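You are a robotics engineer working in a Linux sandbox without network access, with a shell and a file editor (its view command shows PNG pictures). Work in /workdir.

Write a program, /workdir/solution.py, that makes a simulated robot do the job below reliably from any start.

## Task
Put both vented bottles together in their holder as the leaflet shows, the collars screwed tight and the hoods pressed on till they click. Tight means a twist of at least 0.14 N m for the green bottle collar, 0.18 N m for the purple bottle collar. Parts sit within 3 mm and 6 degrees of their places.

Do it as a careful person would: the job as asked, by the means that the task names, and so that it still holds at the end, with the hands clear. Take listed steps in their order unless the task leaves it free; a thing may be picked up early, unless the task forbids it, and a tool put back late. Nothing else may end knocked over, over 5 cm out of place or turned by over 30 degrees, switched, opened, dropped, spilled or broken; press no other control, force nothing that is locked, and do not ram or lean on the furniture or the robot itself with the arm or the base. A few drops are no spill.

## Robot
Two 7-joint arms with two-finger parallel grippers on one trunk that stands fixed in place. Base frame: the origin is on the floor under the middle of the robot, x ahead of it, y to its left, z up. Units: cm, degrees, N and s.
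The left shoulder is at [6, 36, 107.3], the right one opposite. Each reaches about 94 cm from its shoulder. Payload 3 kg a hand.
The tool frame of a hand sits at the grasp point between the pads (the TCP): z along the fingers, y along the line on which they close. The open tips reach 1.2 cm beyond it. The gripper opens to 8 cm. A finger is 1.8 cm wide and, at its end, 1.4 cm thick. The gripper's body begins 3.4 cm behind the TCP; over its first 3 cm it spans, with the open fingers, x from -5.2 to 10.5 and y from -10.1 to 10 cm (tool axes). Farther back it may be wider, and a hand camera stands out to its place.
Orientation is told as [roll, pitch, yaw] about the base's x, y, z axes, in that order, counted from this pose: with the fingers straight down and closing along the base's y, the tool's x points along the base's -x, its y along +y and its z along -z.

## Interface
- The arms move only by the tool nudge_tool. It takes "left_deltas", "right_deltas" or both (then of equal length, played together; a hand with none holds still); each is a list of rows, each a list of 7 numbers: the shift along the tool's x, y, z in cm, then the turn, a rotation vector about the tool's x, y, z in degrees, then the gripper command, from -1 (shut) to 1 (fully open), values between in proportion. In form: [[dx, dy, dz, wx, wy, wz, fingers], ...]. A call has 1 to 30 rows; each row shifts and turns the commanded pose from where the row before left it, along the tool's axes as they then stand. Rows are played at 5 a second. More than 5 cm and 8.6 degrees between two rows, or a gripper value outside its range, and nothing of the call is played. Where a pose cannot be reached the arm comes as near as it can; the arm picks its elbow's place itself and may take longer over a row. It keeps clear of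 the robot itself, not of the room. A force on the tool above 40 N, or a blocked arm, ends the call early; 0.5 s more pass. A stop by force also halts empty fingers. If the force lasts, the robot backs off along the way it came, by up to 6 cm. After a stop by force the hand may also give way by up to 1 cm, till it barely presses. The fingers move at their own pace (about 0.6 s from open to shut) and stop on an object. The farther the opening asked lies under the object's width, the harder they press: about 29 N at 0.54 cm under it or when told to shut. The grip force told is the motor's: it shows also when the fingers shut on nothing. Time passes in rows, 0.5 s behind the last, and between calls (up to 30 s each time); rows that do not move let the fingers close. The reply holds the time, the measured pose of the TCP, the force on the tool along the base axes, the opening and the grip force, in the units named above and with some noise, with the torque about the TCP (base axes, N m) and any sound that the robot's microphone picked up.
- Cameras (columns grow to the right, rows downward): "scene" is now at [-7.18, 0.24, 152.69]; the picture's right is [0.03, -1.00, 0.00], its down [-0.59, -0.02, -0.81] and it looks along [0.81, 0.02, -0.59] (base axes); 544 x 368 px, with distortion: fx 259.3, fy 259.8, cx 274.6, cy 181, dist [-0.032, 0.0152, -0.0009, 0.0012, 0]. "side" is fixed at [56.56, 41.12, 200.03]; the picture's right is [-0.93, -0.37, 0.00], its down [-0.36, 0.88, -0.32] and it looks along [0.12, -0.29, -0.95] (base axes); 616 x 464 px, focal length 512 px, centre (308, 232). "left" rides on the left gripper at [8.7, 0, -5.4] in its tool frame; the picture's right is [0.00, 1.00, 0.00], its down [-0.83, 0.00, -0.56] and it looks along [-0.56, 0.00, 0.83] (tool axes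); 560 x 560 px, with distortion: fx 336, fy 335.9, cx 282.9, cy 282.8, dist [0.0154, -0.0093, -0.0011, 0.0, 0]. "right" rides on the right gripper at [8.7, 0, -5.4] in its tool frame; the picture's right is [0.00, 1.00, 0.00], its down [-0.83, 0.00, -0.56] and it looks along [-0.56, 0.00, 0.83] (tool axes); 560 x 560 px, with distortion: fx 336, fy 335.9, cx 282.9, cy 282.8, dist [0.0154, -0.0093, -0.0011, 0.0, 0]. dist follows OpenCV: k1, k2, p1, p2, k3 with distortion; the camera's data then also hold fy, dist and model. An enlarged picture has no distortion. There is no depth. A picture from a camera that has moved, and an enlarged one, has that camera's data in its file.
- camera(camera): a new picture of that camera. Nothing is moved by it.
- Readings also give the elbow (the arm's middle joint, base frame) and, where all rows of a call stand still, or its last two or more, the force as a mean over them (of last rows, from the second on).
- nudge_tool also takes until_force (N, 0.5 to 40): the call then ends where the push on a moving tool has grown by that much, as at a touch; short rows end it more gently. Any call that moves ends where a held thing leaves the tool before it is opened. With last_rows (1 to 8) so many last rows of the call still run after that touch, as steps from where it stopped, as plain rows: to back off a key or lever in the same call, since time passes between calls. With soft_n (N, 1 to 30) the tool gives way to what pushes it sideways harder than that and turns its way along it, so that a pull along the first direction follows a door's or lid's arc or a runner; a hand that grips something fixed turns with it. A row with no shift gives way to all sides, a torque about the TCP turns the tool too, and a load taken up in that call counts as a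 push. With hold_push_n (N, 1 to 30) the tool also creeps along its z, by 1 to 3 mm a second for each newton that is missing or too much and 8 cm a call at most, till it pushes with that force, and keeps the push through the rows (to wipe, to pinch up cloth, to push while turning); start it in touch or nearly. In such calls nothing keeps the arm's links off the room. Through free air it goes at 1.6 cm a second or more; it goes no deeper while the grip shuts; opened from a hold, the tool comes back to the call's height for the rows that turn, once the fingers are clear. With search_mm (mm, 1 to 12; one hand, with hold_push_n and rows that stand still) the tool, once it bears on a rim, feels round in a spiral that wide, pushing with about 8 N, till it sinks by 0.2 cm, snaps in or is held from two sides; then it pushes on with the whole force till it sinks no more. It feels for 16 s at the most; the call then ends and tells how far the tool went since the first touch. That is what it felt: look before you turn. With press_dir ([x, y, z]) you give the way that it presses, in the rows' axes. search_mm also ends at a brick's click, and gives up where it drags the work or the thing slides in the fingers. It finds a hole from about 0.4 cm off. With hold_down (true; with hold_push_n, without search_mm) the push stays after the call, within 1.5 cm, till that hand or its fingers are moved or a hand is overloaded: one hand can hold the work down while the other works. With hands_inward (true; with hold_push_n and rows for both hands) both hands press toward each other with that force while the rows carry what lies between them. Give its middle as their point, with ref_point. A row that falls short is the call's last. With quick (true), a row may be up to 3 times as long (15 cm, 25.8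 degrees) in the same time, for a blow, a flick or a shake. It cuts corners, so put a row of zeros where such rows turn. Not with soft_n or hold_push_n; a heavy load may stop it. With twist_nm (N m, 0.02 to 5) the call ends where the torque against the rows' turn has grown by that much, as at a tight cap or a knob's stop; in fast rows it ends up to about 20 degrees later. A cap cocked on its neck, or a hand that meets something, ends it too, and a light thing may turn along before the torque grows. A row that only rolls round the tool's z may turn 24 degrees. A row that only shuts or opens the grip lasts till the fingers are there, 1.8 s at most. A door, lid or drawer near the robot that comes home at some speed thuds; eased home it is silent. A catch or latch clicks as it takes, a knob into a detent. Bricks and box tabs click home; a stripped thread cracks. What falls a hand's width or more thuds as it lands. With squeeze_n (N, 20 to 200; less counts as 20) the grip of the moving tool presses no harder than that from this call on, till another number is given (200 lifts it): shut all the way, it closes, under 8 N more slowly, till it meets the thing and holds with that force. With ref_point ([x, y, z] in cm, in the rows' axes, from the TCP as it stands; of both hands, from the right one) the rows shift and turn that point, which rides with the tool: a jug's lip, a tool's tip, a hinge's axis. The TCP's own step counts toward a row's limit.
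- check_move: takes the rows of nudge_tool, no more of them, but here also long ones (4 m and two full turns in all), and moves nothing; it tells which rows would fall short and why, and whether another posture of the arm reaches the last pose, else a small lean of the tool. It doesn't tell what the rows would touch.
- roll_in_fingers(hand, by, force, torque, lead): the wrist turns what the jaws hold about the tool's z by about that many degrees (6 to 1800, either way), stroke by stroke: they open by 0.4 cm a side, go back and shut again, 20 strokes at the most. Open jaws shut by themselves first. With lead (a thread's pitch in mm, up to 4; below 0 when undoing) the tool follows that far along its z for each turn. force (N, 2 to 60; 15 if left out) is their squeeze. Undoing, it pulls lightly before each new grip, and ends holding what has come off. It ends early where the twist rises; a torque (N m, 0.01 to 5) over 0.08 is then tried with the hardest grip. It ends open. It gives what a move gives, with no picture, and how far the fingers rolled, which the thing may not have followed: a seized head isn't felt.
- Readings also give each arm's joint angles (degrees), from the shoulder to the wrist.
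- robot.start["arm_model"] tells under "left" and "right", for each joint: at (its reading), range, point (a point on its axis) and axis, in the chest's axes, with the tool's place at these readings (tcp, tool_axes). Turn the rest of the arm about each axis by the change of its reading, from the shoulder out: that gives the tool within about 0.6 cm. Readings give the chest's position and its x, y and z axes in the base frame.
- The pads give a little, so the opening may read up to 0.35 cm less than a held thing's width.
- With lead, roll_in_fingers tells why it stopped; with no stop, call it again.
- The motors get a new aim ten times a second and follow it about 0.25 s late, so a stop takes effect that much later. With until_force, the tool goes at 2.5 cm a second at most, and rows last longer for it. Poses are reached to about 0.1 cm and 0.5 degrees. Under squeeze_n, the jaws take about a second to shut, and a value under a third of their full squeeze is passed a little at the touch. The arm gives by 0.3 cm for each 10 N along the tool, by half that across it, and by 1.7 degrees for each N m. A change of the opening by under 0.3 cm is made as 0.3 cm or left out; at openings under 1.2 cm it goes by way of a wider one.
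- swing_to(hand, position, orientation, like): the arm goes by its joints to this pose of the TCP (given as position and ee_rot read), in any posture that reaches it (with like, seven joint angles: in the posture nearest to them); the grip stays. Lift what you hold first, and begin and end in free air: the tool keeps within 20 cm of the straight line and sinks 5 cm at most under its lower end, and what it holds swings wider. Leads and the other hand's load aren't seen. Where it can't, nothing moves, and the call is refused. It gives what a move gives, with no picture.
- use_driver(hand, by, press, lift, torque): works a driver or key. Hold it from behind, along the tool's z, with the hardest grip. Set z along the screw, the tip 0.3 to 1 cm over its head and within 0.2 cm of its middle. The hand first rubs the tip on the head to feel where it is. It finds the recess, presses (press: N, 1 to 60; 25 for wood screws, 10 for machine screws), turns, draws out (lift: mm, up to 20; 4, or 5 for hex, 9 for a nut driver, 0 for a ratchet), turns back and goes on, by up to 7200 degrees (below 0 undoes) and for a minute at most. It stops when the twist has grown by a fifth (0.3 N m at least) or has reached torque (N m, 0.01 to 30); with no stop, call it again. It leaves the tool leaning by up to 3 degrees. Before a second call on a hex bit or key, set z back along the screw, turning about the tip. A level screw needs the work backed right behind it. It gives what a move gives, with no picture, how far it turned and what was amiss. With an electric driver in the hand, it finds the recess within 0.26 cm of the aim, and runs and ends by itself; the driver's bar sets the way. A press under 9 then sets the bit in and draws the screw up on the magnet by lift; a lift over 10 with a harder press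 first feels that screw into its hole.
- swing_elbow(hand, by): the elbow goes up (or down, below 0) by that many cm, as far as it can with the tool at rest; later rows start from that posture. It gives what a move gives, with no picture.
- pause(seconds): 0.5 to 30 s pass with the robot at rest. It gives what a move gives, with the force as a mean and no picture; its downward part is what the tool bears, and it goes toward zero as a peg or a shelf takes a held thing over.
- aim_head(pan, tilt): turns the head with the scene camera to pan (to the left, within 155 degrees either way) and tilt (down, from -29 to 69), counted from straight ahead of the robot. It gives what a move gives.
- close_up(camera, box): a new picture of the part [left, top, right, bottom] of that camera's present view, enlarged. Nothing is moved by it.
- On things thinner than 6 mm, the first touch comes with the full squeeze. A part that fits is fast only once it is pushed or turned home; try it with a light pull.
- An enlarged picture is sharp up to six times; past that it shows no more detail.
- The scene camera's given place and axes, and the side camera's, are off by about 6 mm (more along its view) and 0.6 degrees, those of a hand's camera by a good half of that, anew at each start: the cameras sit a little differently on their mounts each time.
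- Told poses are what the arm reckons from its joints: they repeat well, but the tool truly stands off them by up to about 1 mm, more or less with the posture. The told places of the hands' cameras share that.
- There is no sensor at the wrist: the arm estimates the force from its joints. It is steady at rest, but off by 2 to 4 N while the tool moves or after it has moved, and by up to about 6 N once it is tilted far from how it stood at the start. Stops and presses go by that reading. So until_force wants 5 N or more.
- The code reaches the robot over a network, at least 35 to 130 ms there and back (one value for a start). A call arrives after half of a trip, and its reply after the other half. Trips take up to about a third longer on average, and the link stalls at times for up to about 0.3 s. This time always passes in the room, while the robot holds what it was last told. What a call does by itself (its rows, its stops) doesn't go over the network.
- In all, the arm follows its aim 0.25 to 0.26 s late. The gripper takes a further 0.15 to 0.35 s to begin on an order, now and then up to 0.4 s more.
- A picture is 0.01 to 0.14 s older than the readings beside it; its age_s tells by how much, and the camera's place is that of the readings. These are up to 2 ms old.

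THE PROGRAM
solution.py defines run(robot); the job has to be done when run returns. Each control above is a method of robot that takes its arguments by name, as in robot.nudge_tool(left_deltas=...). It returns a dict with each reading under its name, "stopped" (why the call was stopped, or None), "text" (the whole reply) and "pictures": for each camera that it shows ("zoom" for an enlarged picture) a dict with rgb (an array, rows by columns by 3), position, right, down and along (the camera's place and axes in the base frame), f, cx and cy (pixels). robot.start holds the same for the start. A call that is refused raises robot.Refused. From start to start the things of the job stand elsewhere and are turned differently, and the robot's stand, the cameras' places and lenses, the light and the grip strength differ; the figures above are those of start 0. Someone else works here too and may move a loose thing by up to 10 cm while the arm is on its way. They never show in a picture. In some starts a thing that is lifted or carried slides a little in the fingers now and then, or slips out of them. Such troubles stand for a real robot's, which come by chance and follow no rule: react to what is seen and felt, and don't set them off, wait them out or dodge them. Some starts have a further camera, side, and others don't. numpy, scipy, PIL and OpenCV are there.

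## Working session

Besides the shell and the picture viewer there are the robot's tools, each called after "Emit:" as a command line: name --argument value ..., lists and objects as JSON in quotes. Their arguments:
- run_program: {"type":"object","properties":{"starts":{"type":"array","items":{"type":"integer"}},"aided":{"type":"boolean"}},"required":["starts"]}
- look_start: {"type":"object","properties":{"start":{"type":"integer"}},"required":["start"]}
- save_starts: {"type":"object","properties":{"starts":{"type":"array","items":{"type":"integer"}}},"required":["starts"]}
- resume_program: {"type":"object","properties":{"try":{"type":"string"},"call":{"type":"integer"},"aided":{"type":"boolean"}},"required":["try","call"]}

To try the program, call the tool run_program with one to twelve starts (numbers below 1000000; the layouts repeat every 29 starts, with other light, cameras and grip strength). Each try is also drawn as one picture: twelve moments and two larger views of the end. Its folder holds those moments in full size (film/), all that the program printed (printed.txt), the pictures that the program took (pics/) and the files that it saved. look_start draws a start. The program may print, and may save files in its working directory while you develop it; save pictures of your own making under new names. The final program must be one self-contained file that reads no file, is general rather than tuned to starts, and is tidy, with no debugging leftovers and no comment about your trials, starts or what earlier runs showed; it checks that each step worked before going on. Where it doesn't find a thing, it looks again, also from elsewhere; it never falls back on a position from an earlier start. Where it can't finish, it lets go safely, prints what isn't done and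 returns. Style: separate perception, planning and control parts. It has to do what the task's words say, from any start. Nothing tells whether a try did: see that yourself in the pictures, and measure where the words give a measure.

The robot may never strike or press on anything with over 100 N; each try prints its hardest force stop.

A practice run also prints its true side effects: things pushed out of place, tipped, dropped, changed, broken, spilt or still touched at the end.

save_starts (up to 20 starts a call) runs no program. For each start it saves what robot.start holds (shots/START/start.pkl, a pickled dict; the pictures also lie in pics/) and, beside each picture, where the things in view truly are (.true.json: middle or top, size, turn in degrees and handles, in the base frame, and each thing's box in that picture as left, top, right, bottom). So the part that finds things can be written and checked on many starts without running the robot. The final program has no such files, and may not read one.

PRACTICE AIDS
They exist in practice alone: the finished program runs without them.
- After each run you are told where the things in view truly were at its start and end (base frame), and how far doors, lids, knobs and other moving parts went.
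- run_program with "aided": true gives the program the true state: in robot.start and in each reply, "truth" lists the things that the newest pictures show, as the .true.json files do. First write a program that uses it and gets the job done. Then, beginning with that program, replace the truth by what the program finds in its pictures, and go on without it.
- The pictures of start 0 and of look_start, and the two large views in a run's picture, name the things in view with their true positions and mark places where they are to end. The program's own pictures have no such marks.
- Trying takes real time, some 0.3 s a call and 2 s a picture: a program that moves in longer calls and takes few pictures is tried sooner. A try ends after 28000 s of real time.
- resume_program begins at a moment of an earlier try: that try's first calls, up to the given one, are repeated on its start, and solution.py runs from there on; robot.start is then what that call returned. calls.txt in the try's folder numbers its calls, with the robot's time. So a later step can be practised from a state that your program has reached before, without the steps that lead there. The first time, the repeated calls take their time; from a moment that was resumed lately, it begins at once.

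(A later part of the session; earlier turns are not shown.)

```bash
cd /workdir && cat src/d_plan.py && cat src/a_head.py
```

```text
# ----------------------------------------------------------------------------
# Planning
# ----------------------------------------------------------------------------

FINGERS_DOWN = np.diag([-1.0, 1.0, -1.0])
CAMERA = np.array([8.7, 0.0, -5.4])
CAMERA_SIGHT = np.array([-0.56, 0.0, 0.83])
YAWS = np.arange(-85, 101, 5)
LEANS = (5, 10, 15, 20, 25, 30, 35)
ROOM = 1.1
FINGERTIP = np.array([0.7, 0.0, 1.2])
FINGER_BOXES = [((-0.9, 0.9), (0, 1.4), (-0.8, 1.2)), ((-1.1, 1.1), (0.5, 2.8), (-3.4, -1.8))]
HAND_BOXES = [((-1.9, 1.9), (-10.1, 10.1), (-4.4, -3.4)), ((-3.2, 3.2), (-10.2, 10.2), (-9.0, -5.5)),
              ((-5.2, -3.0), (-1.5, 1.5), (-8.2, -4.6)), ((3.0, 9.6), (-1.4, 1.4), (-7.5, -4.8)),
              ((9.6, 10.7), (-1.4, 1.4), (-7.5, -6.6)), ((-4.5, 4.5), (-3.0, 3.0), (-17.0, -10.0))]

Screwing = namedtuple("Screwing", "steady held turner axes angle lift")


def attitude(yaw, lean):
    """Tool axes with the fingers leaning outward by lean, in the direction yaw."""
    return Rotation.from_euler("yz", [-lean, yaw], degrees=True).as_matrix() @ FINGERS_DOWN


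def tool_at(pad, axes):
    """The tool's pose with the middle of its pads at a point."""
    return Body(None, pad - axes @ PAD, axes)


def shifted(pose, shift):
    return Body(pose.shape, pose.place + shift, pose.axes)


def heading(pose):
    """The level direction in which a leaning hand points."""
    return unit(np.cross(pose.axes[:, 1], UP))


def backed(pose, distance):
    return shifted(pose, -distance * heading(pose))


def beside(bottle, height, axes):
    """The pose at which the fingertips just reach round a bottle at this height."""
    return backed(Body(None, [*bottle.at(height - bottle.place[2])[:2], height], axes), 0.8)


def way_in(pose):
    """The poses by which a level hand comes from in front of the counter to just before this one."""
    return [shifted(backed(pose, 22), 2.0 * UP), shifted(backed(pose, 11), 1.0 * UP), backed(pose, 5)]


def raised_to(pose, height):
    return shifted(pose, max(height - pose.place[2], 0) * UP)


def box_points(x, y, z, step=1.2):
    """Points over a box."""
    axes = [np.linspace(low, high, 2 + int((high - low) / step)) for low, high in (x, y, z)]
    points = np.stack(np.meshgrid(*axes), -1).reshape(-1, 3)
    return points[np.any((points == points.min(0)) | (points == points.max(0)), 1)]


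def hand_boxes(opening):
    """The boxes that hold the fingers and the rest of the hand, as ranges along the tool's axes."""
    fingers = [(x, tuple(sorted(side * (opening / 2 + edge) for edge in y)), z)
               for x, y, z in FINGER_BOXES for side in (1, -1)]
    return fingers + HAND_BOXES


def hand_points(opening):
    """Points over the hand, in tool axes."""
    return np.vstack([box_points(*box, step=1.8 if box[2][0] < -4 else 0.8) for box in hand_boxes(opening)])


def hand_distances(points, pose, opening):
    """How far points lie from a hand at this pose."""
    local = pose.local(points)
    ranges = np.array(hand_boxes(opening))
    return np.min([np.linalg.norm(local - np.clip(local, *box.T), axis=-1) for box in ranges], 0)


def outside(sideways, above):
    """Distance from a solid, given the distances beyond its side and above its top."""
    return np.hypot(np.maximum(sideways, 0), np.maximum(above, 0)) + np.minimum(np.maximum(sideways, above), 0)


def distances(points, body):
    """How far points lie from a body."""
    local = body.local(points)
    found = []
    for piece in body.shape.pieces:
        if isinstance(piece, Plate):
            beyond = piece.beyond(local)
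            found += [outside(np.abs(beyond + 0.25) - 0.3, local[..., 2] - piece.height + 0.1),
                      outside(beyond, local[..., 2] - RACK_FLOOR)]
        else:
            q = local - piece.at
            found.append(outside(np.hypot(q[..., 0], q[..., 1]) - np.interp(q[..., 2], piece.levels, piece.girths),
                                 np.maximum(q[..., 2] - piece.height, -q[..., 2])))
    return np.min(found, 0)


def spare_reach(shoulder, pose):
    """How much farther the arm could stretch at this pose of the tool."""
    way = pose.place - 20.7 * pose.axis - shoulder
    along = way @ pose.axis
    return 71.9 - np.hypot(along, np.linalg.norm(way - along * pose.axis) - 8.8)


def in_reach(shoulder, pose):
    """The pose, with the fingers leaning away from the shoulder as far as the reach asks."""
    pivot = unit(np.cross(pose.place - shoulder, UP))
    for lean in range(0, 31, 2):
        leaning = pose.swung(turned(np.radians(lean) * pivot), pose.place)
        if spare_reach(shoulder, leaning) > 0.7:
            break
    return leaning


class Planner:
    """Chooses attitudes of the hand that are in reach and clear of the things in the world."""

    def __init__(self, world):
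        self.world = world

    def merits(self, arm, poses, opening, obstacles, rise=0.0):
        """How good each pose is, if the hand has to rise this far from it; it can't be used where this is below 0."""
        world = self.world
        points = np.array([pose.world(hand_points(opening)) for pose in poses])
        height = points[..., 2] - world.counter
        room = np.min([height] + [distances(points, body) for body in obstacles], (0, 2))
        behind = np.zeros(len(poses))
        for rack in (kit.rack for kit in world.kits if kit.rack is not None):
            local = rack.local(points)
            past = np.where(np.abs(local[..., 0]) < 20, local[..., 1] - 8.5 - height / 2.5, -1)
            behind = np.maximum(behind, past.max(1))
        reach = np.array([spare_reach(arm.shoulder, shifted(pose, rise * UP)) for pose in poses])
        askew = arm.sign * np.array([bearing(heading(pose)) - bearing(pose.place - arm.shoulder) for pose in poses])
        comfort = np.minimum(room, 0.5) * 4 + np.minimum(room, 2.0) + np.minimum(reach, 3.0) / 2 - np.abs(askew) / 100
        return np.where((room > 0.1) & (reach > 0.7) & (askew < 112), np.maximum(comfort + 3 - behind, 0.01), -1.0)

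    def grips(self, arm, part, body, lean, touched):
        """For every yaw, the pose that holds a part standing as body does, and its merit."""
        tip = swing(UP, body.axis)
        poses = [tool_at(body.at(part.hold), tip @ attitude(yaw, lean)) for yaw in YAWS]
        return poses, self.merits(arm, poses, part.width + ROOM, self.world.bodies(*touched), part.clear + 1.0)

    def pick(self, arms, part):
        """The arm and the pose with which to take a part, such that it can also be set in its place."""
        world, best = self.world, (0.0, None, None)
        under = world.stack(part.kit) if world.is_near_seat(part) else []
        for arm in arms:
            for lean in LEANS:
                poses, at_pick = self.grips(arm, part, part.body, lean, [part.body, *under])
                _, at_seat = self.grips(arm, part, world.seat(part), lean, [part.body, *world.stack(part.kit)])
                if min(at_pick.max(), at_seat.max()) > 0:
                    merit = at_pick.max() + at_seat.max() - abs(lean - 20) / 25
                    merit += 3 * (arm.shoulder[1] * (part.body.place[1] - world.holder.place[1]) > 0)
                    best = max(best, (merit, arm, poses[at_pick.argmax()]), key=first_of)
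        if best[1] is None:
            raise Trouble(f"no hand can take the {part.name}")
        return best[1:]

    def put(self, arm, part, goal, touched):
        """The pose that brings a held part to stand as goal does."""
        upright = swing(part.body.axis, goal.axis) @ arm.pose.axes
        facing = bearing(-upright[:, 0])
        poses = [self.bring(arm.pose, part, goal, turned(np.radians(yaw - facing) * goal.axis) @ upright) for yaw in YAWS]
        merits = self.merits(arm, poses, part.width + ROOM, self.world.bodies(part.body, *touched), part.clear)
        if merits.max() < 0:
            raise Trouble(f"the {part.name} can't be set down as it is held")
        return poses[merits.argmax()]

    @staticmethod
    def bring(tool, part, goal, axes):
        """The pose near these axes that brings a held part to stand as goal does."""
        turn = axes @ tool.axes.T
        turn = swing(turn @ part.body.axis, goal.axis) @ turn
        return Body(None, goal.place + turn @ (tool.place - part.body.place), turn @ tool.axes)

    def turning_grips(self, arm, collar, lean, lift):
        """For every yaw, the pose that holds a collar on its raised bottle, and its merit."""
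        kit = collar.kit
        poses = [tool_at(kit.turning_point() + lift * UP, attitude(yaw, lean)) for yaw in YAWS]
        return poses, self.merits(arm, poses, collar.width + ROOM, self.world.bodies(*self.world.stack(kit)), 2.2 - lift)

    @staticmethod
    def best_stroke(poses, merits):
        """Of the clockwise strokes through these poses, the best one's merit, first pose and angle."""
        best = (0.0, None, 0)
        for first in np.flatnonzero(merits > 0):
            for last in range(max(first - 16, 0), first - 2):
                angle = YAWS[first] - YAWS[last]
                worst = merits[last:first + 1].min()
                if worst > 0 and worst + np.log(angle) > best[0]:
                    best = (worst + np.log(angle), poses[first], angle)
        return best

    def steadying_grips(self, arm, kit, lift):
        """The poses, with their merits, that hold a kit's raised bottle from the front."""
        bottle, stack, grips = kit.bottle.body, self.world.stack(kit), []
        obstacles = self.world.bodies(*stack) + [shifted(body, lift * UP) for body in stack]
        opening = 2 * (bottle.shape.radius + ROOM)
        height = self.world.counter + min(CUP_FLOOR + lift + bottle.shape.height - 2.9, 9.7)
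        for yaw in range(-45, 66, 5):
            if arm.sign * (yaw - bearing(bottle.place - arm.shoulder)) > 57:
                continue
            for lean in (74, 69, 65):
                pose = beside(bottle, height, attitude(yaw, lean))
                merit = self.merits(arm, [backed(pose, back) for back in (0, 3, 7, 11)], opening, obstacles).min()
                if merit > 0:
                    grips.append((merit, pose))
                    break
        return grips

    def screwing(self, arms, collar, failed):
        """How one hand steadies a bottle while the other turns its collar, other than in the ways that failed.

        The bottle is raised a little in its cup only if the hands have no room otherwise.
        """
        kit, options = collar.kit, []
        hand = hand_points(collar.width + ROOM)
        for lift in (0.0, 2.2):
            for steady, turner in (arms, arms[::-1]):
                shunned = [heading(plan.held) for plan in failed if plan.steady is steady and plan.lift == lift]
                holds = [(merit, held) for merit, held in self.steadying_grips(steady, kit, lift)
                         if all(angle_between(heading(held), way) > 7 for way in shunned)]
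                for lean in range(0, 21, 5):
                    poses, merits = self.turning_grips(turner, collar, lean, lift)
                    points = np.array([pose.world(hand) for pose in poses])[merits > 0]
                    for held_merit, held in holds if len(points) else ():
                        room = np.zeros(len(poses))
                        room[merits > 0] = hand_distances(points, held, 2 * kit.bottle.shape.radius).min(1)
                        merit, first, angle = self.best_stroke(poses, (room > 0.5) * (merits + 3 * np.minimum(room, 1.2)))
                        if merit > 0:
                            options.append((merit + held_merit, Screwing(steady, held, turner, first.axes, angle, lift)))
            if options:
                return max(options, key=first_of)[1]
        if failed:
            return failed[0]
        raise Trouble(f"the hands have no room to tighten the {collar.name}")

    def pressing(self, arms, hood):
        """The arm and the pose at which its shut fingertips touch the top of a hood."""
        top, options = hood.body.at(hood.shape.height), []
        obstacles = self.world.bodies(*self.world.stack(hood.kit))
        for arm in arms:
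            for lean in LEANS:
                poses = [Body(None, top - axes @ FINGERTIP, axes) for axes in (attitude(yaw, lean) for yaw in YAWS)]
                merits = self.merits(arm, [shifted(pose, -UP) for pose in poses], 0.0, obstacles)
                if merits.max() > 0:
                    options.append((merits.max() - lean / 15 + 2 * arm.working, arm, poses[merits.argmax()]))
        if not options:
            raise Trouble(f"no hand can press the {hood.name}")
        return max(options, key=first_of)[1:]

    def viewpoint(self, arm, target, yaw, lean, distance, lowest):
        """A pose in reach, no lower than lowest, from which the hand's camera faces a point."""
        for more in range(0, 40, 5):
            axes = attitude(yaw, lean + more)
            sight = axes @ CAMERA_SIGHT
            place = target - distance * sight - axes @ CAMERA
            pose = raised_to(Body(None, place, axes), lowest)
            if spare_reach(arm.shoulder, pose) > 1.5:
                return pose
        raise Trouble("a place to look from is out of reach")


"""Assembles two vented baby bottles in their twin holder.

Perception fits models of the parts to pictures from the hand cameras.
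Planning picks hand attitudes that are in reach and clear of everything seen.
Control carries out the leaflet's steps and checks each before the next.
Units: cm, degrees, N; base frame unless said otherwise.
"""
import copy
from collections import Counter, namedtuple
from contextlib import contextmanager, suppress

import cv2
import numpy as np
from scipy import ndimage
from scipy.spatial.transform import Rotation

UP = np.array([0.0, 0.0, 1.0])


def unit(v):
    return v / (np.linalg.norm(v, axis=-1, keepdims=True) + 1e-12)


def turned(rotvec):
    """Rotation matrix of a rotation vector in radians."""
    return Rotation.from_rotvec(rotvec).as_matrix()


def yawed(degrees):
    return turned(np.radians(degrees) * UP)


def angle_between(a, b):
    return float(np.degrees(np.arccos(np.clip(unit(a) @ unit(b), -1, 1))))


def bearing(v):
    return float(np.degrees(np.arctan2(v[1], v[0])))


def swing(a, b):
    """The least rotation that turns direction a into direction b."""
    return turned(unit(np.cross(a, b + [1e-7, 2e-7, 0])) * np.radians(angle_between(a, b)))


class Trouble(Exception):
    """Something did not go as planned."""


class Lost(Trouble):
    """A part has left the fingers."""
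```

```bash
cd /workdir && cat src/b_model.py && cat dev/tail.py && cat dev/mk.sh dev/ed.py
```

```text
# ----------------------------------------------------------------------------
# What the parts and the hand look like
# ----------------------------------------------------------------------------

PIXEL_ORIGIN = 0.5
MOUNT_SLACK = (0.4, 0.4, 0.4, 0.008, 0.008, 0.008)
VIEW_SLACK = (0.04, 0.04, 0.04, 0.001, 0.001, 0.001)
COUNTER_SLACK = 0.1
STANDING = (1.0, 1.0, 0.02, 0.01, 0.01, 0.01)
FLAT = (1.0, 1.0, 0.02, 0.01, 0.01, 8.0)
RESTING = (1.0, 1.0, 0.2, 1.0, 1.0, 0.01)
IN_CUP = (1.0, 1.0, 0.15, 0.7, 0.7, 0.01)
IN_HAND = (0.05, 0.1, 0.6, 1.0, 3.0, 0.01)
SET_ON = (0.3, 0.3, 0.5, 3.0, 3.0, 0.01)
SURE = 0.6
GOOD = 0.4
FAINT = 0.3
WORK_AREA = ((52.0, 90.0), (-58.0, 58.0))

# Hue, its half width, and the saturations at which likeness rises and falls.
PAINTS = {
    "tan": (34, 7, (0.22, 0.36, 1.0, 1.1)),
    "blue": (213, 8, (0.36, 0.48, 1.0, 1.1)),
    "slate": (208, 10, (0.11, 0.18, 0.34, 0.44)),
    "green": (119, 14, (0.27, 0.40, 1.0, 1.1)),
    "purple": (260, 12, (0.30, 0.42, 1.0, 1.1)),
    "green band": (122, 16, (0.10, 0.28, 1.0, 1.1)),
    "purple band": (258, 14, (0.12, 0.28, 1.0, 1.1)),
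    "pale green": (118, 18, (0.07, 0.15, 0.34, 0.48)),
    "pale purple": (260, 14, (0.09, 0.17, 0.36, 0.48)),
}


def block(x, y, z):
    """The eight corners of a box given by three ranges."""
    return np.array([[a, b, c] for a in x for b in y for c in z], float)


PAD = np.array([0.0, 0.0, 0.3])

# One finger in tool axes, y counted from its pad, with a margin all round.
FINGER_BLOCKS = [block((-1.0, 1.0), (-0.08, 1.55), (-0.7, 1.3)),
                 np.vstack([block((-1.05, 1.05), (0.3, 1.9), (-0.7, -0.3)),
                            block((-1.3, 1.3), (0.9, 3.5), (-3.6, -2.6))])]


class Piece:
    """A solid of revolution: a closed line of (radius, height) points round an upright axis."""

    CELL = 0.02

    def __init__(self, profile, at=(0.0, 0.0)):
        self.profile = np.array(profile, float)
        self.at = np.array([*at, 0.0])
        self.radius, self.height = self.profile.max(0)
        self.low = self.profile[:, 1].min()
        self.levels = np.linspace(0, self.height, 60)
        line = np.linspace(self.profile[:-1], self.profile[1:], 20).reshape(-1, 2)
        self.girths = [line[line[:, 1] > level - 0.7, 0].max() for level in self.levels]
        cells = (self.profile + [0, 0.2]) / self.CELL
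        self.solid = np.zeros((int(cells[:, 1].max()) + 12, int(cells[:, 0].max()) + 12), np.uint8)
        cv2.fillPoly(self.solid, [np.round(cells * 8).astype(np.int32)], 1, shift=3)
        self.solid = cv2.erode(self.solid, np.ones((5, 5), np.uint8), borderType=cv2.BORDER_REPLICATE)

    def holds(self, points):
        """Which points, in the part's axes, lie inside the material."""
        q = points - self.at
        column = np.minimum(np.hypot(q[..., 0], q[..., 1]) / self.CELL + 0.5, self.solid.shape[1] - 1)
        row = np.clip((q[..., 2] + 0.2) / self.CELL + 0.5, 0, self.solid.shape[0] - 1)
        return self.solid[row.astype(int), column.astype(int)] > 0

    def hides(self, points, eye):
        """Which points the eye can't see for this piece."""
        way = unit(eye - points)
        to_middle = self.at + UP * (self.low + self.height) / 2 - points
        reach = np.hypot(self.radius, (self.height - self.low) / 2)
        nearest = np.sum(to_middle * way, -1)
        chord = reach ** 2 - np.sum(to_middle ** 2, -1) + nearest ** 2
        half = np.sqrt(np.maximum(chord, 0))
        first = np.maximum(nearest - half, 0.05)
        last = np.minimum(nearest + half, np.linalg.norm(eye - points, axis=-1))
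        tried = last > first
        steps = first[tried, None] + (last - first)[tried, None] * np.linspace(0, 1, 72)
        hidden = np.zeros(len(points), bool)
        hidden[tried] = self.holds(points[tried, None] + steps[..., None] * way[tried, None]).any(1)
        return hidden

    def edges(self, eye, spacing):
        """Points on rings and side lines: place, tangent, rank (2 contour, 1 crease, 0 neither), profile index."""
        found = []
        to_eye = eye - self.at
        facing, distance = np.arctan2(to_eye[1], to_eye[0]), np.hypot(*to_eye[:2])
        count = len(self.profile)
        for i, (r, z) in enumerate(self.profile):
            if r < 0.1:
                continue
            before, after = self.profile[i] - self.profile[i - 1], self.profile[(i + 1) % count] - self.profile[i]
            a = facing + np.linspace(0, 2 * np.pi, max(10, int(2 * np.pi * r / spacing)), endpoint=False)
            ring = np.stack([r * np.cos(a), r * np.sin(a), np.full_like(a, z)], -1)
            along = np.stack([-np.sin(a), np.cos(a), 0 * a], -1)
            sight = np.stack([distance * np.cos(a - facing) - r, np.full_like(a, to_eye[2] - z)], -1)
            contour = (sight @ (before[::-1] * [1, -1])) * (sight @ (after[::-1] * [1, -1])) < 0
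            found.append((ring, along, np.where(contour, 2, angle_between(before, after) > 42), np.full(len(a), i + 0.0)))
            if abs(after[1]) < 0.3:
                continue
            slope = after[0] / after[1]
            cosine = (r + slope * (to_eye[2] - z)) / max(distance, 1e-6)
            if abs(cosine) < 1:
                n = max(2, int(np.linalg.norm(after) / spacing))
                share = (np.arange(n) + 0.5) / n
                for a in facing + np.arccos(cosine) * np.array([1, -1]):
                    spread = np.array([[np.cos(a), np.sin(a), 0], [0, 0, 1]])
                    found.append(((self.profile[i] + share[:, None] * after) @ spread,
                                  np.tile(unit(after @ spread), (n, 1)), np.full(n, 2), i + share))
        points, along, rank, index = (np.concatenate(column) for column in zip(*found))
        return points + self.at, along, rank, index

    def hulls(self):
        """Sets of points whose convex hulls make up the piece."""
        a = np.linspace(0, 2 * np.pi, 48, endpoint=False)
        r, z = self.profile[:, :1], self.profile[:, 1:]
        rings = np.stack([r * np.cos(a), r * np.sin(a), z + 0 * a], -1) + self.at
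        return np.concatenate([rings, np.roll(rings, 1, 0)], 1)


class Plate:
    """A flat rectangle with round corners."""

    def __init__(self, length, width, corner, height, inset=0.0):
        self.core = np.array([length / 2 - corner, width / 2 - corner])
        self.corner, self.height, self.inset, self.radius = corner, height, inset, width / 2

    def border(self, spacing):
        """Points round the foot of the plate and the outward directions there."""
        points, outward = [], []
        for quarter, signs in enumerate([(1, 1), (-1, 1), (-1, -1), (1, -1)]):
            a = (quarter + np.linspace(0, 1, 2 + int(1.6 * self.corner / spacing))) * np.pi / 2
            arc = np.stack([np.cos(a), np.sin(a)], -1)
            length = 2 * self.core[quarter % 2]
            run = np.arange(spacing, length, spacing)[:, None] * [-arc[-1, 1], arc[-1, 0]]
            bend = self.core * signs + self.corner * arc
            points += [bend, bend[-1] + run]
            outward += [arc, np.tile(arc[-1], (len(run), 1))]
        return (np.pad(np.vstack(v), ((0, 0), (0, 1))) for v in (points, outward))

    def beyond(self, points):
        """How far points lie outside the border, seen from above; inside is negative."""
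        q = np.abs(points[..., :2]) - self.core
        return np.linalg.norm(np.maximum(q, 0), axis=-1) + np.minimum(q.max(-1), 0) - self.corner

    def hides(self, points, eye):
        return np.zeros(len(points), bool)

    def edges(self, eye, spacing):
        points, outward = self.border(2 * spacing)
        far = np.sum((eye - points) * outward, -1) < 0
        points = np.where(far[:, None], points + self.height * UP, points - self.inset * outward)
        return points, np.cross(UP, outward), np.zeros(len(far), int), -1.0 - far

    def hulls(self):
        points, outward = self.border(1.0)
        return np.vstack([points - self.inset * outward, points + self.height * UP])[None]


class Shape:
    """A kind of thing: its pieces and paint.

    mark is the height and radius of the painted bulk. band names the two profile
    points between which alone a clear bottle is painted.
    """

    def __init__(self, pieces, paint, mark, band=None):
        self.pieces, self.paint, self.mark, self.band = pieces, paint, mark, band
        self.radius = max(p.radius for p in pieces)
        self.height = max(p.height for p in pieces)


def bottle_shape(neck, height, colour):
    body = neck + 0.6
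    profile = [(0, 0), (body - 0.2, 0), (body, 0.2), (body + 0.03, height - 3.83), (body + 0.04, height - 3.13),
               (neck, height - 1.9), (neck, height), (0, height)]
    return Shape([Piece(profile)], colour + " band", (height - 4.0, body), band=(3, 4))


def vent_shape(neck, length, tube):
    """The vent, with its tube or, where that is hidden, without."""
    knob = neck - 1.05
    stem = [(0, 0), (0.38, 0), (0.38, length - 2.4)] if tube else [(0, length - 2.4)]
    head = [(neck - 0.72, length - 2.4), (neck - 0.38, length - 1.9), (neck - 0.38, length - 1.5), (neck, length - 1.5),
            (neck, length - 1.3), (knob, length - 1.3), (knob, length - 0.25), (knob - 0.2, length), (0, length)]
    return Shape([Piece(stem + head)], "blue", (length - 1.3, neck))


def teat_shape(neck):
    profile = [(0, 0), (neck, 0), (neck, 0.25), (neck - 0.55, 0.25), (neck - 0.55, 1.5), (neck - 0.85, 2.0),
               (0.6, 2.5), (0.52, 3.0), (0.62, 3.5), (0.5, 3.9), (0, 4.1)]
    return Shape([Piece(profile)], "tan", (1.2, neck))


def collar_shape(neck, colour):
    profile = [(neck + 0.15, 0), (neck + 0.5, 0), (neck + 0.5, 1.6), (neck + 0.15, 1.6), (neck + 0.15, 2.1),
               (neck + 0.05, 2.2), (neck - 0.46, 2.2), (neck - 0.46, 1.6), (neck + 0.1, 1.55)]
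    return Shape([Piece(profile)], colour, (1.2, neck + 0.5))


def hood_shape(neck, colour):
    profile = [(0, 0), (neck + 0.48, 0), (neck + 0.48, 2.17), (neck - 0.21, 4.16), (neck - 0.61, 4.46), (0, 4.46)]
    return Shape([Piece(profile)], "pale " + colour, (2.2, neck + 0.5))


def holder_shape():
    cups = [Piece([(bore, CUP_FLOOR + 0.05), (bore + 0.58, CUP_FLOOR + 0.05), (bore + 0.58, 3.59), (bore + 0.19, 3.64),
                   (bore, 3.2)], at=(along, 0)) for bore, along in ((2.9, -CUP_APART / 2), (2.4, CUP_APART / 2))]
    return Shape([Plate(18.95, 8.32, 2.6, 0.75, 0.05), *cups], "tan", (1.8, 6.0))


def rack_shape(post_at, post_height):
    post = Piece([(0, RACK_FLOOR), (0.82, RACK_FLOOR), (0.82, post_height), (0, post_height)], at=post_at)
    return Shape([Plate(24.95, 17.0, 1.5, 1.15, 0.2), post], "slate", (0.5, 9.0))


class Part:
    """One part of a kit and how it is handled.

    hold is the height of the grip above the part's foot and width the part's width there.
    seat is the height of its foot above the bottle's when set on, and clear how far it
    has to rise from there to be free. body is where it was last seen, sureness how
    clearly it was found there, home where it was last taken from and taken with which pose.
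    """

    def __init__(self, kit, kind, shape, hold, width, seat, clear, held_shape=None):
        self.kit, self.kind, self.shape, self.held_shape = kit, kind, shape, held_shape or shape
        self.hold, self.width, self.seat, self.clear = hold, width, seat, clear
        self.name = f"{kit.colour} {kind}"
        self.body = self.home = self.taken = None
        self.sureness = 0.0
        self.placed = self.fastened = False
        self.turned = 0.0

    @property
    def needs_fastening(self):
        return self.kind in ("collar", "hood")

    @property
    def done(self):
        return self.placed and (self.fastened or not self.needs_fastening)

    def mislay(self):
        """Forgets where the part is."""
        self.body, self.placed, self.fastened = None, False, False


class Kit:
    """The parts of one bottle, in the leaflet's order, and their rack."""

    def __init__(self, colour, neck, height, tight, cup, post_at):
        self.colour, self.tight, self.cup = colour, tight, np.array([cup, 0, CUP_FLOOR])
        length = height - 1.9
        self.bottle = Part(self, "bottle", bottle_shape(neck, height, colour), height - 0.7, 2 * neck, 0.0, 2.9)
        self.vent = Part(self, "vent", vent_shape(neck, length, False), length + 0.1, 2 * neck - 2.1, 3.4,
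                         height - 3.4, vent_shape(neck, length, True))
        self.teat = Part(self, "teat", teat_shape(neck), 1.65, 2 * neck - 1.1, height + 0.2, 1.3)
        self.collar = Part(self, "collar", collar_shape(neck, colour), 1.85, 2 * neck + 1.0, height - 0.7, 4.8)
        self.hood = Part(self, "hood", hood_shape(neck, colour), 1.8, 2 * neck + 0.96, height + 0.5, 3.6)
        self.parts = [self.bottle, self.vent, self.teat, self.collar, self.hood]
        self.rack_shape = rack_shape(post_at, height - 3.4)
        self.rack = None
        self.tried = []

    def turning_point(self):
        """Where the pads hold the collar to turn it, with the palm just clear of the teat."""
        return self.bottle.body.at(self.bottle.shape.height + 0.85)


def make_kits():
    """The short bottle comes first at each step, since the tall one would stand in the hand's way."""
    return [Kit("purple", 1.7, 10.5, 0.18, cup=CUP_APART / 2, post_at=(8.5, 4.5)),
            Kit("green", 2.2, 13.5, 0.14, cup=-CUP_APART / 2, post_at=(-8.5, 4.5))]


COUNTER = 91.0
RACK_FLOOR = 0.4
VENT_ON_POST = 1.3
CUP_FLOOR = 0.8
CUP_APART = 10.35
THREAD = 540
SCREWED_DOWN = 0.5
SQUASH = {"bottle": 0.97, "vent": 0.975, "collar": 1.0, "hood": 1.0}
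HOLDER = holder_shape()




# ---- development harness ----
import pickle, time, traceback
np.set_printoptions(precision=2, suppress=True, linewidth=170)
TRUE_NAMES = {'green bottle': 'tall vented bottle', 'green vent': 'wide vent tube', 'green teat': 'wide latex teat', 'green collar': 'green bottle collar', 'green hood': 'green teat hood',
              'purple bottle': 'short vented bottle', 'purple vent': 'narrow vent tube', 'purple teat': 'narrow latex teat', 'purple collar': 'purple bottle collar', 'purple hood': 'purple teat hood'}
DEV = dict(truth={}, n=0, log=open('trace.txt', 'w'), pics=0, job=None, states={})
def trace(*a): print(*a, file=DEV['log'], flush=True)
class Spy:
    def __init__(s, robot): s.r = robot; s.start = robot.start; s.Refused = robot.Refused; s.note(robot.start)
    def note(s, r):
        job = DEV['job']; held = [TRUE_NAMES[a.load.name] for a in job.arms if a.load] if job else []
        for t in r.get('truth') or []:
            old = DEV['truth'].get(t['name']); DEV['truth'][t['name']] = t
            if old and 'tilt' in t and t['name'] != 'carrot chunk' and t['name'] not in held + DEV.get('held', []) and (np.linalg.norm(np.subtract(old['centre'], t['centre'])) > 0.9 or abs(old.get('tilt', 0)-t['tilt']) > 8):
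                print('   TRUTH %d %s %s -> %s tilt %g yaw %g->%g' % (DEV['n'], t['name'], old['centre'], t['centre'], t['tilt'], old.get('yaw', 0), t.get('yaw', 0)))
        if r.get('truth'): DEV['held'] = held
    def __getattr__(s, name):
        def call(**k):
            DEV['n'] += 1
            r = getattr(s.r, name)(**k); s.note(r)
            if name == 'nudge_tool':
                h = 'left' if 'left_deltas' in k else 'right'
                notes = [l[:140] for l in r['text'].split('\n') if l and not l.startswith(('left_', 'right_', 'time_s', 'chest', 'head', 'left joints', 'right joints', 'stopped', 'stops so far'))]
                trace(DEV['n'], h[0], len(k[h+'_deltas']), {a: b for a, b in k.items() if a[-6:] != 'deltas' and a not in ('press_dir', 'ref_point')} or '', r[h+'_position'], np.round(r[h+'_ee_rot']), 'F', r[h+'_wrist_force'], 'Tz', r[h+'_ft_torque'][2], 'w', r[h+'_grip_width'], r[h+'_gripper_force'], 'STOP '+r['stopped'][:90] if r['stopped'] else '', *notes)
            else: trace(DEV['n'], name, k)
            return r
        return call
def true_err(name, body):
    t = DEV['truth'].get(TRUE_NAMES.get(name, name))
    if t is None or body is None: return ''
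    hgt = max(t['size']) if 'vent' in name or 'bottle' in name[-6:] else t['size'][2]
    return 'err %s tilt %.1f/%g' % (body.at(body.shape.height/2) - t['centre'], body.tilt, t['tilt'])
_best_fit = best_fit
_refit = refit
def refit(*a, **k):
    b, q = _refit(*a, **k); DEV['q'] = q; return b, q
def best_fit(guesses, views, *a, **k):
    b, q = _best_fit(guesses, views, *a, **k); DEV['q'] = q; return b, q
def spy_on(cls, name, show):
    f = getattr(cls, name)
    def g(*a, **k):
        t = time.process_time(); r = f(*a, **k); trace('    ', name, show(r, *a), 'q %.2f' % DEV.get('q', 0), '%.1fs' % (time.process_time()-t)); return r
    setattr(cls, name, g)
for n in ('see_again', 'see_held'): spy_on(World, n, lambda r, w, p, *a: '%s %s %s' % (p.name, r, true_err(p.name, p.body)))
spy_on(World, 'see_collar', lambda r, w, p, *a: '%s %s %s' % (r, true_err(p.name, p.body), yaws(p)))
spy_on(World, 'see_stack', lambda r, w, k, *a: '%s %s' % (r, true_err(k.bottle.name, k.bottle.body)))
for n in ('see_holder', 'find_holder'): spy_on(World, n, lambda r, w, *a: '%s %s' % (r, true_err('twin bottle holder', w.holder)))
spy_on(World, 'find_standing', lambda r, w, p, *a: '%s %.2f %s' % (p.name, r[1], true_err(p.name, r[0]) if r[1] > 0.3 else ''))
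def yaws(p):
    T = DEV['truth']; return 'yaw %g bottle %g z %s' % (T[TRUE_NAMES[p.name]]['yaw'], T[TRUE_NAMES[p.kit.bottle.name]]['yaw'], T[TRUE_NAMES[p.name]]['foot_top_z'][0]) if TRUE_NAMES[p.name] in T else ''
spy_on(World, 'see_seated', lambda r, w, p, *a: '%s %s %s %s' % (p.name, r, true_err(p.name, p.body), yaws(p)))
_look = Arm.look
def look(self):
    v = _look(self); job = DEV['job']; DEV['pics'] += 1
    DEV['states'][DEV['n']] = dict(side=self.side, rgb=cv2.imencode('.png', v.rgb)[1], cam=dict(position=v.told_place, right=v.told_axes[:,0], down=v.told_axes[:,1], along=v.told_axes[:,2], f=v.focal[0], fy=v.focal[1], cx=v.centre[0]+PIXEL_ORIGIN, cy=v.centre[1]+PIXEL_ORIGIN, dist=v.dist),
        hand=(v.hand[0].place, v.hand[0].axes, v.hand[1]), truth=dict(DEV['truth']), state=snapshot(job))
    return v
Arm.look = look
def snapshot(job):
    w = job.world; f = lambda b: None if b is None else (b.place.copy(), b.axes.copy())
    return dict(counter=w.counter, holder=f(w.holder), racks=[f(k.rack) for k in w.kits], parts=[(f(p.body), p.placed, p.body is not None and p.body.shape is not p.shape, p.turned, p.fastened) for p in w.parts],
                arms=[(a.mount.offset.copy(), a.mount.white.copy(), a.fingers, a.load and w.parts.index(a.load)) for a in job.arms])
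_init = Job.__init__
def init(self, robot): _init(self, robot); DEV['job'] = self
Job.__init__ = init
_print = print
def print(*a, **k):
    if 'file' not in k: _print('#', *a, file=DEV['log'], flush=True)
    if 'file' in k or not str(a[0]).startswith('  ') or 'TRUTH' in str(a[0]): _print(*a, **k)
_run = run
def run(robot):
    t = time.time()
    try: _run(Spy(robot))
    finally:
        pickle.dump(DEV['states'], open('looks.pkl', 'wb')); _print('calls', DEV['n'], 'pics', DEV['pics'], 'real %.0f cpu %.0f' % (time.time()-t, time.process_time()))
#!/bin/bash
cd /workdir; cat src/[a-e]_*.py > solution.py
[ "$1" = final ] || cat dev/tail.py $@ >> solution.py
python -m py_compile solution.py && wc -l solution.py
A, B, C, D, E, T = 'src/a_head.py', 'src/b_model.py', 'src/c_see.py', 'src/d_plan.py', 'src/e_act.py', 'dev/tail.py'
def sub(f, a, b, n=1):
    s = open(f).read(); assert s.count(a) >= 1, (f, a); open(f, 'w').write(s.replace(a, b) if n == 0 else s.replace(a, b, n))
def span(f, a, b, new):
    s = open(f).read(); i = s.index(a); j = len(s) if b is None else s.index(b, i + 1); open(f, 'w').write(s[:i] + new + s[j:])
```

```bash
cd /workdir && sed -n 215,603p src/c_see.py
```

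```text
        return np.sum((self.found - self.pixels()) * self.normals, -1)

    def find_edges(self, reach):
        """Looks along each normal for the best step in colour within reach (pixels)."""
        if not len(self.points):
            return
        step = 0.5
        offsets = np.arange(-np.ceil(reach) - 2, np.ceil(reach) + 2.1, step)
        pixels, normals = self.pixels(), self.normals
        rays = pixels[:, None] + offsets[:, None] * normals[:, None]
        sideways = (normals[:, ::-1] * [1, -1])[:, None]
        tone = sum(sample(self.view.tone, rays + k * sideways) for k in (-1.5, 0, 1.5)) / 3
        change = np.linalg.norm(tone[:, 3:] - tone[:, :-3], axis=-1) / (tone.mean((1, 2))[:, None] + 40)
        offsets = (offsets[3:] + offsets[:-3]) / 2
        peak = np.zeros(change.shape, bool)
        peak[:, 1:-1] = (change[:, 1:-1] >= change[:, :-2]) & (change[:, 1:-1] > change[:, 2:])
        merit = peak * np.sqrt(change) * np.exp(-0.5 * (offsets / reach) ** 2) * (np.abs(offsets) <= reach + 0.5)
        if self.border.any() and reach > 2:
            paint = sample(paint_map(self.view, self.body.shape.paint), rays)
            paint = ndimage.shift(paint, (0, 3), order=0, mode="nearest") - ndimage.shift(paint, (0, -3), order=0, mode="nearest")
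            merit *= np.where(self.border[:, None], 0.3 + np.maximum(paint[:, 1:-2], 0), 1)
        best = np.clip(merit.argmax(1), 1, len(offsets) - 2)
        rows = np.arange(len(best))
        a, b, c = (change[rows, best + k] for k in (-1, 0, 1))
        shift = np.clip(0.5 * (a - c) / np.minimum(a - 2 * b + c, -1e-6), -1, 1)
        self.found = pixels + (offsets[best] + step * shift)[:, None] * normals
        self.weights = (merit.max(1) > 0) * np.clip((b - 0.02) / 0.1, 0, 1)

    def across(self, image, chosen, shifts):
        """For each shift of the body, the image just inside and just outside a sample of the chosen edges."""
        chosen = np.flatnonzero(chosen)
        chosen = chosen[::1 + len(chosen) // 70]
        pixels = self.view.project(self.body.world(self.points[chosen]) + shifts[:, None])
        aside = self.normals[chosen] * max(1.5, 0.13 * self.scale)
        return sample(image, pixels - aside), sample(image, pixels + aside), self.view.shows(pixels)

    def contrast(self, shifts):
        """For each shift of the body, the paint inside less the paint outside its border."""
        inner, outer, shown = self.across(paint_map(self.view, self.body.shape.paint), self.border, shifts)
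        return np.mean((inner - outer) * shown, 1)

    def sharpness(self, shifts):
        """For each shift of the body, the share of its edges that lie on a step in colour."""
        inner, outer, shown = self.across(self.view.tone, self.trust > 0.1, shifts)
        steps = np.linalg.norm(inner - outer, axis=-1) / ((inner + outer).mean(-1) / 2 + 40)
        return np.mean(np.minimum(steps / 0.3, 1) * shown, 1)

    def rates(self, pivot):
        """Change of each miss with a shift and a turn of the body, and of the camera in its own axes."""
        world = self.body.world(self.points)
        pixels = self.view.project(world)
        pull = np.stack([np.sum((self.view.project(world + 1e-3 * e) - pixels) * self.normals, -1)
                         for e in np.eye(3)], -1) * 1e3
        of_body = np.hstack([pull, np.cross(world - pivot, pull)])
        of_camera = -np.hstack([pull @ self.view.axes, np.cross(world - self.view.place, pull) @ self.view.axes])
        return of_body, of_camera


class Fit:
    """Moves bodies till their edges lie on those in the views.

    A slack tells how far a body is expected to shift (cm) and turn (degrees) along the
    base's axes and about its middle or, if it is held, along and about those of the pose grip.
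    With calibrate, the camera's mount and a common height are fitted too.
    """

    def __init__(self, bodies, views, slacks, others=(), grip=None, calibrate=False):
        self.bodies, self.views, self.others, self.grip, self.calibrate = bodies, views, others, grip, calibrate
        self.frame = np.eye(3) if grip is None else grip.axes
        spread = [np.concatenate([slack[:3], np.radians(slack[3:])]) for slack in slacks]
        if calibrate:
            spread += [VIEW_SLACK] * len(views) + [MOUNT_SLACK, [COUNTER_SLACK]]
        self.stiffness = 1 / np.concatenate(spread) ** 2
        self.moved = np.zeros(len(self.stiffness))
        self.outlines = []
        if calibrate:
            self.moved[-7:-1] = views[0].mount.offset

    def run(self, reaches=(4, 2.5, 1.5, 1.5)):
        for reach in reaches:
            outlines = [Outline(body, view, [b for b in (*self.bodies, *self.others) if b is not body])
                        for body in self.bodies for view in self.views]
            self.outlines = [outline for outline in outlines if len(outline.points) >= 6]
            for _ in range(2):
                for outline in self.outlines:
                    outline.find_edges(reach * outline.blur)
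                self.step(0.35 * reach)
                self.step(0.35 * reach)
        return self

    def pivot(self, body):
        return body.middle if self.grip is None else self.grip.place

    def step(self, tolerance):
        """One Gauss-Newton step; edges that miss by much more than tolerance (pixels) count little."""
        normal, side = np.diag(self.stiffness), -self.stiffness * self.moved
        for outline in self.outlines:
            misses = outline.misses()
            weights = outline.weights / (1 + (misses / outline.blur / tolerance) ** 2) ** 2
            weights *= outline.trust * min(1, 60 / outline.trust.sum()) / (0.4 * outline.blur) ** 2
            of_body, of_camera = outline.rates(self.pivot(outline.body))
            rates = np.zeros((len(misses), len(self.moved)))
            first = 6 * self.bodies.index(outline.body)
            rates[:, first:first + 6] = np.hstack([of_body[:, :3] @ self.frame, of_body[:, 3:] @ self.frame])
            if self.calibrate:
                first = 6 * (len(self.bodies) + self.views.index(outline.view))
                rates[:, first:first + 6] = rates[:, -7:-1] = of_camera
                rates[:, -1] = of_body[:, 2]
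            normal += rates.T @ (rates * weights[:, None])
            side += rates.T @ (weights * misses)
        change = np.linalg.solve(normal, side)
        self.moved += change
        for body, own in zip(self.bodies, change[:6 * len(self.bodies)].reshape(-1, 6)):
            swung = body.swung(turned(self.frame @ own[3:]), self.pivot(body))
            body.place, body.axes = swung.place + self.frame @ own[:3] + self.calibrate * change[-1] * UP, swung.axes
        if self.calibrate:
            self.views[0].mount.offset = self.moved[-7:-1].copy()
            for view, wobble in zip(self.views, self.moved[6 * len(self.bodies):-7].reshape(-1, 6)):
                view.wobble = wobble.copy()
                view.update()

    def quality(self, body):
        """From 0 to 1: how well edges and paint bear the body out, in the views that show it."""
        marks, weights = [], []
        for outline in self.outlines:
            if outline.body is body and outline.border.sum() >= 8:
                near = np.exp(-0.5 * (outline.misses() / outline.blur / 0.8) ** 2) * np.sqrt(outline.weights)
                paint = outline.contrast(np.zeros((1, 3)))[0]
                support = (np.average(near, weights=np.sqrt(outline.trust)) + near[outline.border].mean()) / 2
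                marks.append(support * np.sqrt(max(paint, 0)))
                weights.append(outline.share_in_view)
        return float(np.dot(marks, weights) / max(sum(weights), 0.4))


def first_of(option):
    return option[0]


def second(pair):
    return pair[1]


def grid(*ranges, step):
    """All shifts within these half widths along x, y and z."""
    axes = [np.arange(-round(r / step), round(r / step) + 1) * step for r in ranges]
    return np.stack(np.meshgrid(*axes, indexing="ij"), -1).reshape(-1, 3)


def best_shift(body, views, shifts, others=()):
    """The body moved by that one of the shifts at which its paint and edges stand out most, and by how much."""
    outlines = [outline for outline in (Outline(body, view, others) for view in views) if outline.border.sum() >= 6]
    if not outlines:
        return body, 0.0
    shares = np.array([outline.share_in_view for outline in outlines])
    shares /= max(shares.sum(), 0.5)
    paint = shares @ [outline.contrast(shifts) for outline in outlines]
    chosen = np.argsort(-paint)[:150]
    shifts, paint = shifts[chosen], np.maximum(paint[chosen], 0)
    score = np.sqrt(paint) * (shares @ [outline.sharpness(shifts) for outline in outlines])
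    best = np.argmax(score - 0.015 * np.linalg.norm(shifts, axis=1))
    return Body(body.shape, body.place + shifts[best], body.axes), score[best]


def paint_spots(paint, views, height, radius, count=4):
    """Places at this height where a patch of about this radius and paint shows, the clearest first."""
    cell = 0.4
    x, y = np.meshgrid(np.arange(*WORK_AREA[0], cell), np.arange(*WORK_AREA[1], cell), indexing="ij")
    points = np.stack([x, y, np.full_like(x, height)], -1)
    total, seen = np.zeros(x.shape), np.zeros(x.shape)
    for view in views:
        pixels = view.project(points)
        shown = view.shows(pixels)
        total, seen = total + sample(paint_map(view, paint), pixels) * shown, seen + shown
    mean = total / np.maximum(seen, 1)
    patch = ndimage.gaussian_filter(mean, 0.6 * radius / cell) - ndimage.gaussian_filter(mean, 1.5 * radius / cell)
    peaks = (patch == ndimage.maximum_filter(patch, int(2 * radius / cell))) & (patch > 0.02)
    return points[peaks][np.argsort(-patch[peaks])[:count]]


def fitted(guess, views, slack, others=(), grip=None):
    """A copy of a guess fitted by its edges, and its quality."""
    body = copy.copy(guess)
    return body, Fit([body], views, [slack], others, grip).run().quality(body)


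def best_fit(guesses, views, shifts, slack, others=(), grip=None, keep=2):
    """Slides each guess to its paint, fits the best few by their edges; returns the winner and its quality."""
    slid = sorted((best_shift(guess, views, shifts, others) for guess in guesses), key=second, reverse=True)
    fits = [fitted(body, views, slack, others, grip) for body, score in slid[:keep] if score > 0.12]
    return max(fits, key=second, default=(None, 0.0))


def refit(body, view, shifts, slack, others=(), grip=None, rivals=()):
    """Fits a body where it is expected and, unless that is sure, among the shifts and rivals too."""
    best = fitted(body, [view], slack, others, grip)
    if best[1] < SURE:
        found = best_fit([body, *rivals], [view], shifts, slack, others, grip, keep=4)
        if found[1] > best[1] + 0.02:
            return found
    return best


def calibrate(bodies, views, others=()):
    """Fits the views' camera mount and the bodies together; returns how far they rose in common."""
    fit = Fit(bodies, views, [FLAT if body.shape is HOLDER else STANDING for body in bodies], others, calibrate=True)
    for body in bodies:
        around = [b for b in (*bodies, *others) if b is not body]
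        for view in views:
            alone, quality = best_fit([body], [view], grid(2.4, 2.4, 0, step=0.2), STANDING, around)
            if quality > GOOD:
                outline = Outline(alone, view, around)
                outline.find_edges(1.5)
                outline.body = body
                fit.outlines.append(outline)
    for tolerance in (30, 10, 4, 2):
        fit.step(tolerance)
    return fit.run((2.5, 1.5, 1.5))


class World:
    """Where everything was last seen, and the ways to see it again."""

    def __init__(self):
        self.counter = COUNTER
        self.kits = make_kits()
        self.parts = [part for kit in self.kits for part in kit.parts]
        self.holder = None

    def bodies(self, *left_out):
        known = [self.holder] + [kit.rack for kit in self.kits] + [part.body for part in self.parts]
        return [body for body in known if body is not None and body not in left_out]

    def next_part(self):
        """The first part in the leaflet's order that is not done."""
        return next((part for step in zip(*(kit.parts for kit in self.kits)) for part in step if not part.done), None)

    def stack(self, kit):
        """The bodies that have been put together in a kit's cup."""
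        return [part.body for part in kit.parts if part.placed]

    def top(self, *left_out):
        """The height of the tallest thing."""
        return max([self.counter + 14] + [body.at(body.shape.height)[2] for body in self.bodies(*left_out)])

    def floor(self, place):
        """The height of the surface under a place."""
        racks = [kit.rack for kit in self.kits if kit.rack is not None]
        return self.counter + RACK_FLOOR * any(rack.shape.pieces[0].beyond(rack.local(place)) < 0 for rack in racks)

    def seat(self, part):
        """The part's body as it should stand when set in its place."""
        if part.kind == "bottle":
            return Body(part.shape, self.holder.world(part.kit.cup))
        bottle = part.kit.bottle.body
        return Body(part.shape, bottle.at(part.seat - SCREWED_DOWN * min(part.turned / THREAD, 1)), bottle.axes)

    def find_standing(self, part, views):
        """Looks for a loose upright part everywhere in the views."""
        best = (None, 0.0)
        rise = VENT_ON_POST if part.kind == "vent" else RACK_FLOOR
        shape, others = part.shape, self.bodies(part.body)
        for spot in paint_spots(shape.paint, views, self.counter + rise + shape.mark[0], shape.mark[1]):
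            on_rack = part.kind == "vent" or part.kit.rack is None
            guess = Body(shape, [*spot[:2], self.counter + rise if on_rack else self.floor(spot)])
            body, quality = best_fit([guess], views, grid(3.5, 3.5, 0, step=0.25), STANDING, others)
            if quality > best[1] and body.place[0] < WORK_AREA[0][1]:
                best = (body, quality)
        return best

    def find_loose(self, views):
        """Notes the loose parts that the views show well; returns them."""
        found = []
        for part in sorted(self.parts, key=lambda part: part.kind in ("bottle", "vent")):
            body, quality = (None, 0.0) if part.placed else self.find_standing(part, views)
            if quality > (GOOD if part.body is None else min(part.sureness, SURE)):
                part.body, part.sureness = body, quality
                found.append(part)
        return found

    def find_holder(self, views):
        """Looks for the holder everywhere in the views; what stands in it moves along."""
        stacks = [body for kit in self.kits for body in self.stack(kit)]
        others = self.bodies(self.holder, *stacks)
        best = (None, 0.0)
        for spot in paint_spots(HOLDER.paint, views, self.counter + HOLDER.mark[0], HOLDER.mark[1], count=2):
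            clearest = sorted(views, key=lambda view: -view.shows(view.project(spot + grid(8, 8, 0, step=4))).mean())[:2]
            guesses = [Body(HOLDER, [*spot[:2], self.counter], yawed(a)) for a in range(0, 180, 10)]
            body, _ = best_fit(guesses, clearest, grid(4, 4, 0, step=0.4), FLAT, others, keep=1)
            for end in (0, 180) if body else ():
                guesses = [Body(HOLDER, body.place, yawed(end + a) @ body.axes) for a in range(-8, 9, 2)]
                best = max(best, best_fit(guesses, clearest, grid(1.0, 1.0, 0, step=0.2), FLAT, others), key=second)
        if best[1] > FAINT:
            self.move_holder(best[0])
        return best[1] > FAINT

    def move_holder(self, holder):
        for part in self.parts:
            if part.placed:
                part.body = part.body.carried(self.holder, holder)
        self.holder = holder

    def find_rack(self, kit, views):
        """Finds a kit's rack near where it was or, at first, by turning it about the post that holds the vent."""
        others = self.bodies(kit.rack)
        if kit.rack is not None:
            guesses = [kit.rack.swung(yawed(a), kit.rack.place) for a in range(-20, 21, 5)]
            rack, quality = best_fit(guesses, views[:3], grid(10, 10, 0, step=0.5), FLAT, others)
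        elif kit.vent.body is not None:
            post, at = np.array([*kit.vent.body.place[:2], self.counter]), kit.rack_shape.pieces[1].at
            guesses = [Body(kit.rack_shape, post - yawed(a) @ at, yawed(a)) for a in range(0, 360, 5)]
            rack, quality = best_fit(guesses, views[:3], grid(0.8, 0.8, 0, step=0.4), FLAT, others)
        else:
            return
        if quality > (FAINT if kit.rack is None else GOOD):
            kit.rack = rack

    def see_again(self, part, view, reach=1.5, slack=RESTING):
        """Refits a resting part near where it was; tells whether it is there."""
        body, quality = refit(part.body, view, grid(reach, reach, 0, step=0.15), slack, self.bodies(part.body))
        if quality > GOOD:
            part.body = body
        return quality > GOOD

    def see_held(self, part, view):
        """Refits a part in the fingers, where it may have slid or swung; tells whether it is there."""
        tool, opening = view.hand
        across, axis = tool.axes[:, 1], part.body.axis
        grip = Body(None, tool.world(PAD), np.column_stack([unit(np.cross(across, axis)), across, axis]))
        expected = part.body.reshaped(part.held_shape, across, SQUASH.get(part.kind, opening / part.width))
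        rivals = [expected.swung(turned(np.radians(a) * across), grip.place) for a in (-32, -24, -16, -8, 8, 16, 24, 32)]
        shifts = grid(0.3, 0, 2.0, step=0.1) @ grip.axes.T
        body, quality = refit(expected, view, shifts, IN_HAND, grip=grip, rivals=rivals)
        if quality > GOOD:
            part.body = body.reshaped(part.held_shape)
        return quality > GOOD

    def see_holder(self, view, least=FAINT):
        """Refits the holder near where it was; tells whether it is there."""
        rivals = [self.holder.swung(yawed(a), self.holder.place) for a in (-6, -4, -2, 2, 4, 6)]
        holder, quality = refit(self.holder, view, grid(1.2, 1.2, 0, step=0.2), FLAT, self.bodies(self.holder), rivals=rivals)
        if quality > least:
            self.move_holder(holder)
        return quality > least

    def see_stack(self, kit, view):
        """Refits a bottle in its cup together with the parts on it; tells whether it is there."""
        old = kit.bottle.body
        bottle, quality = refit(old, view, grid(1.2, 1.2, 0, step=0.15), IN_CUP, self.bodies(old))
        if quality <= FAINT:
            return False
        for part in kit.parts:
            if part.placed:
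                part.body = part.body.carried(old, bottle)
        return True

    def see_collar(self, collar, view):
        """Refits a collar on its bottle and moves the whole stack sideways with it; tells whether it is there."""
        body, quality = refit(collar.body, view, grid(0.8, 0.8, 0.4, step=0.1), SET_ON, self.bodies(collar.body))
        if quality > FAINT:
            shift = (body.middle - collar.body.middle) * [1, 1, 0]
            for part in collar.kit.parts:
                if part.placed:
                    part.body = Body(part.shape, part.body.place + shift, part.body.axes)
        return quality > FAINT

    def see_seat(self, part, view):
        """Refits what a part is set on; tells whether that is there."""
        return self.see_holder(view) if part.kind == "bottle" else self.see_stack(part.kit, view)

    def see_seated(self, part, view, least=FAINT):
        """Tells whether a part is on its stack, and notes whether it sits there as it should."""
        self.see_seat(part, view)
        seat, others = self.seat(part), self.bodies(part.body)
        rivals = [part.body.reshaped(part.shape)] if self.is_near_seat(part) else []
        body, quality = refit(seat, view, grid(0.3, 0.3, 1.0, step=0.1), SET_ON, others, rivals=rivals)
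        if quality <= least:
            return False
        off = (body.middle - seat.middle) @ seat.axes
        slack = 2 if part.needs_fastening else 1
        part.body = body
        part.placed = bool(np.hypot(*off[:2]) < 0.3 + 0.15 * slack and abs(off[2]) < 0.3 * slack
                           and angle_between(body.axis, seat.axis) < 4 + 2 * slack)
        print("   seated", part.name, off, "tilt %.1f" % angle_between(body.axis, seat.axis))
        return True

    def is_near_seat(self, part):
        return part.body is not None and np.linalg.norm(part.body.place - self.seat(part).place) < 3
```

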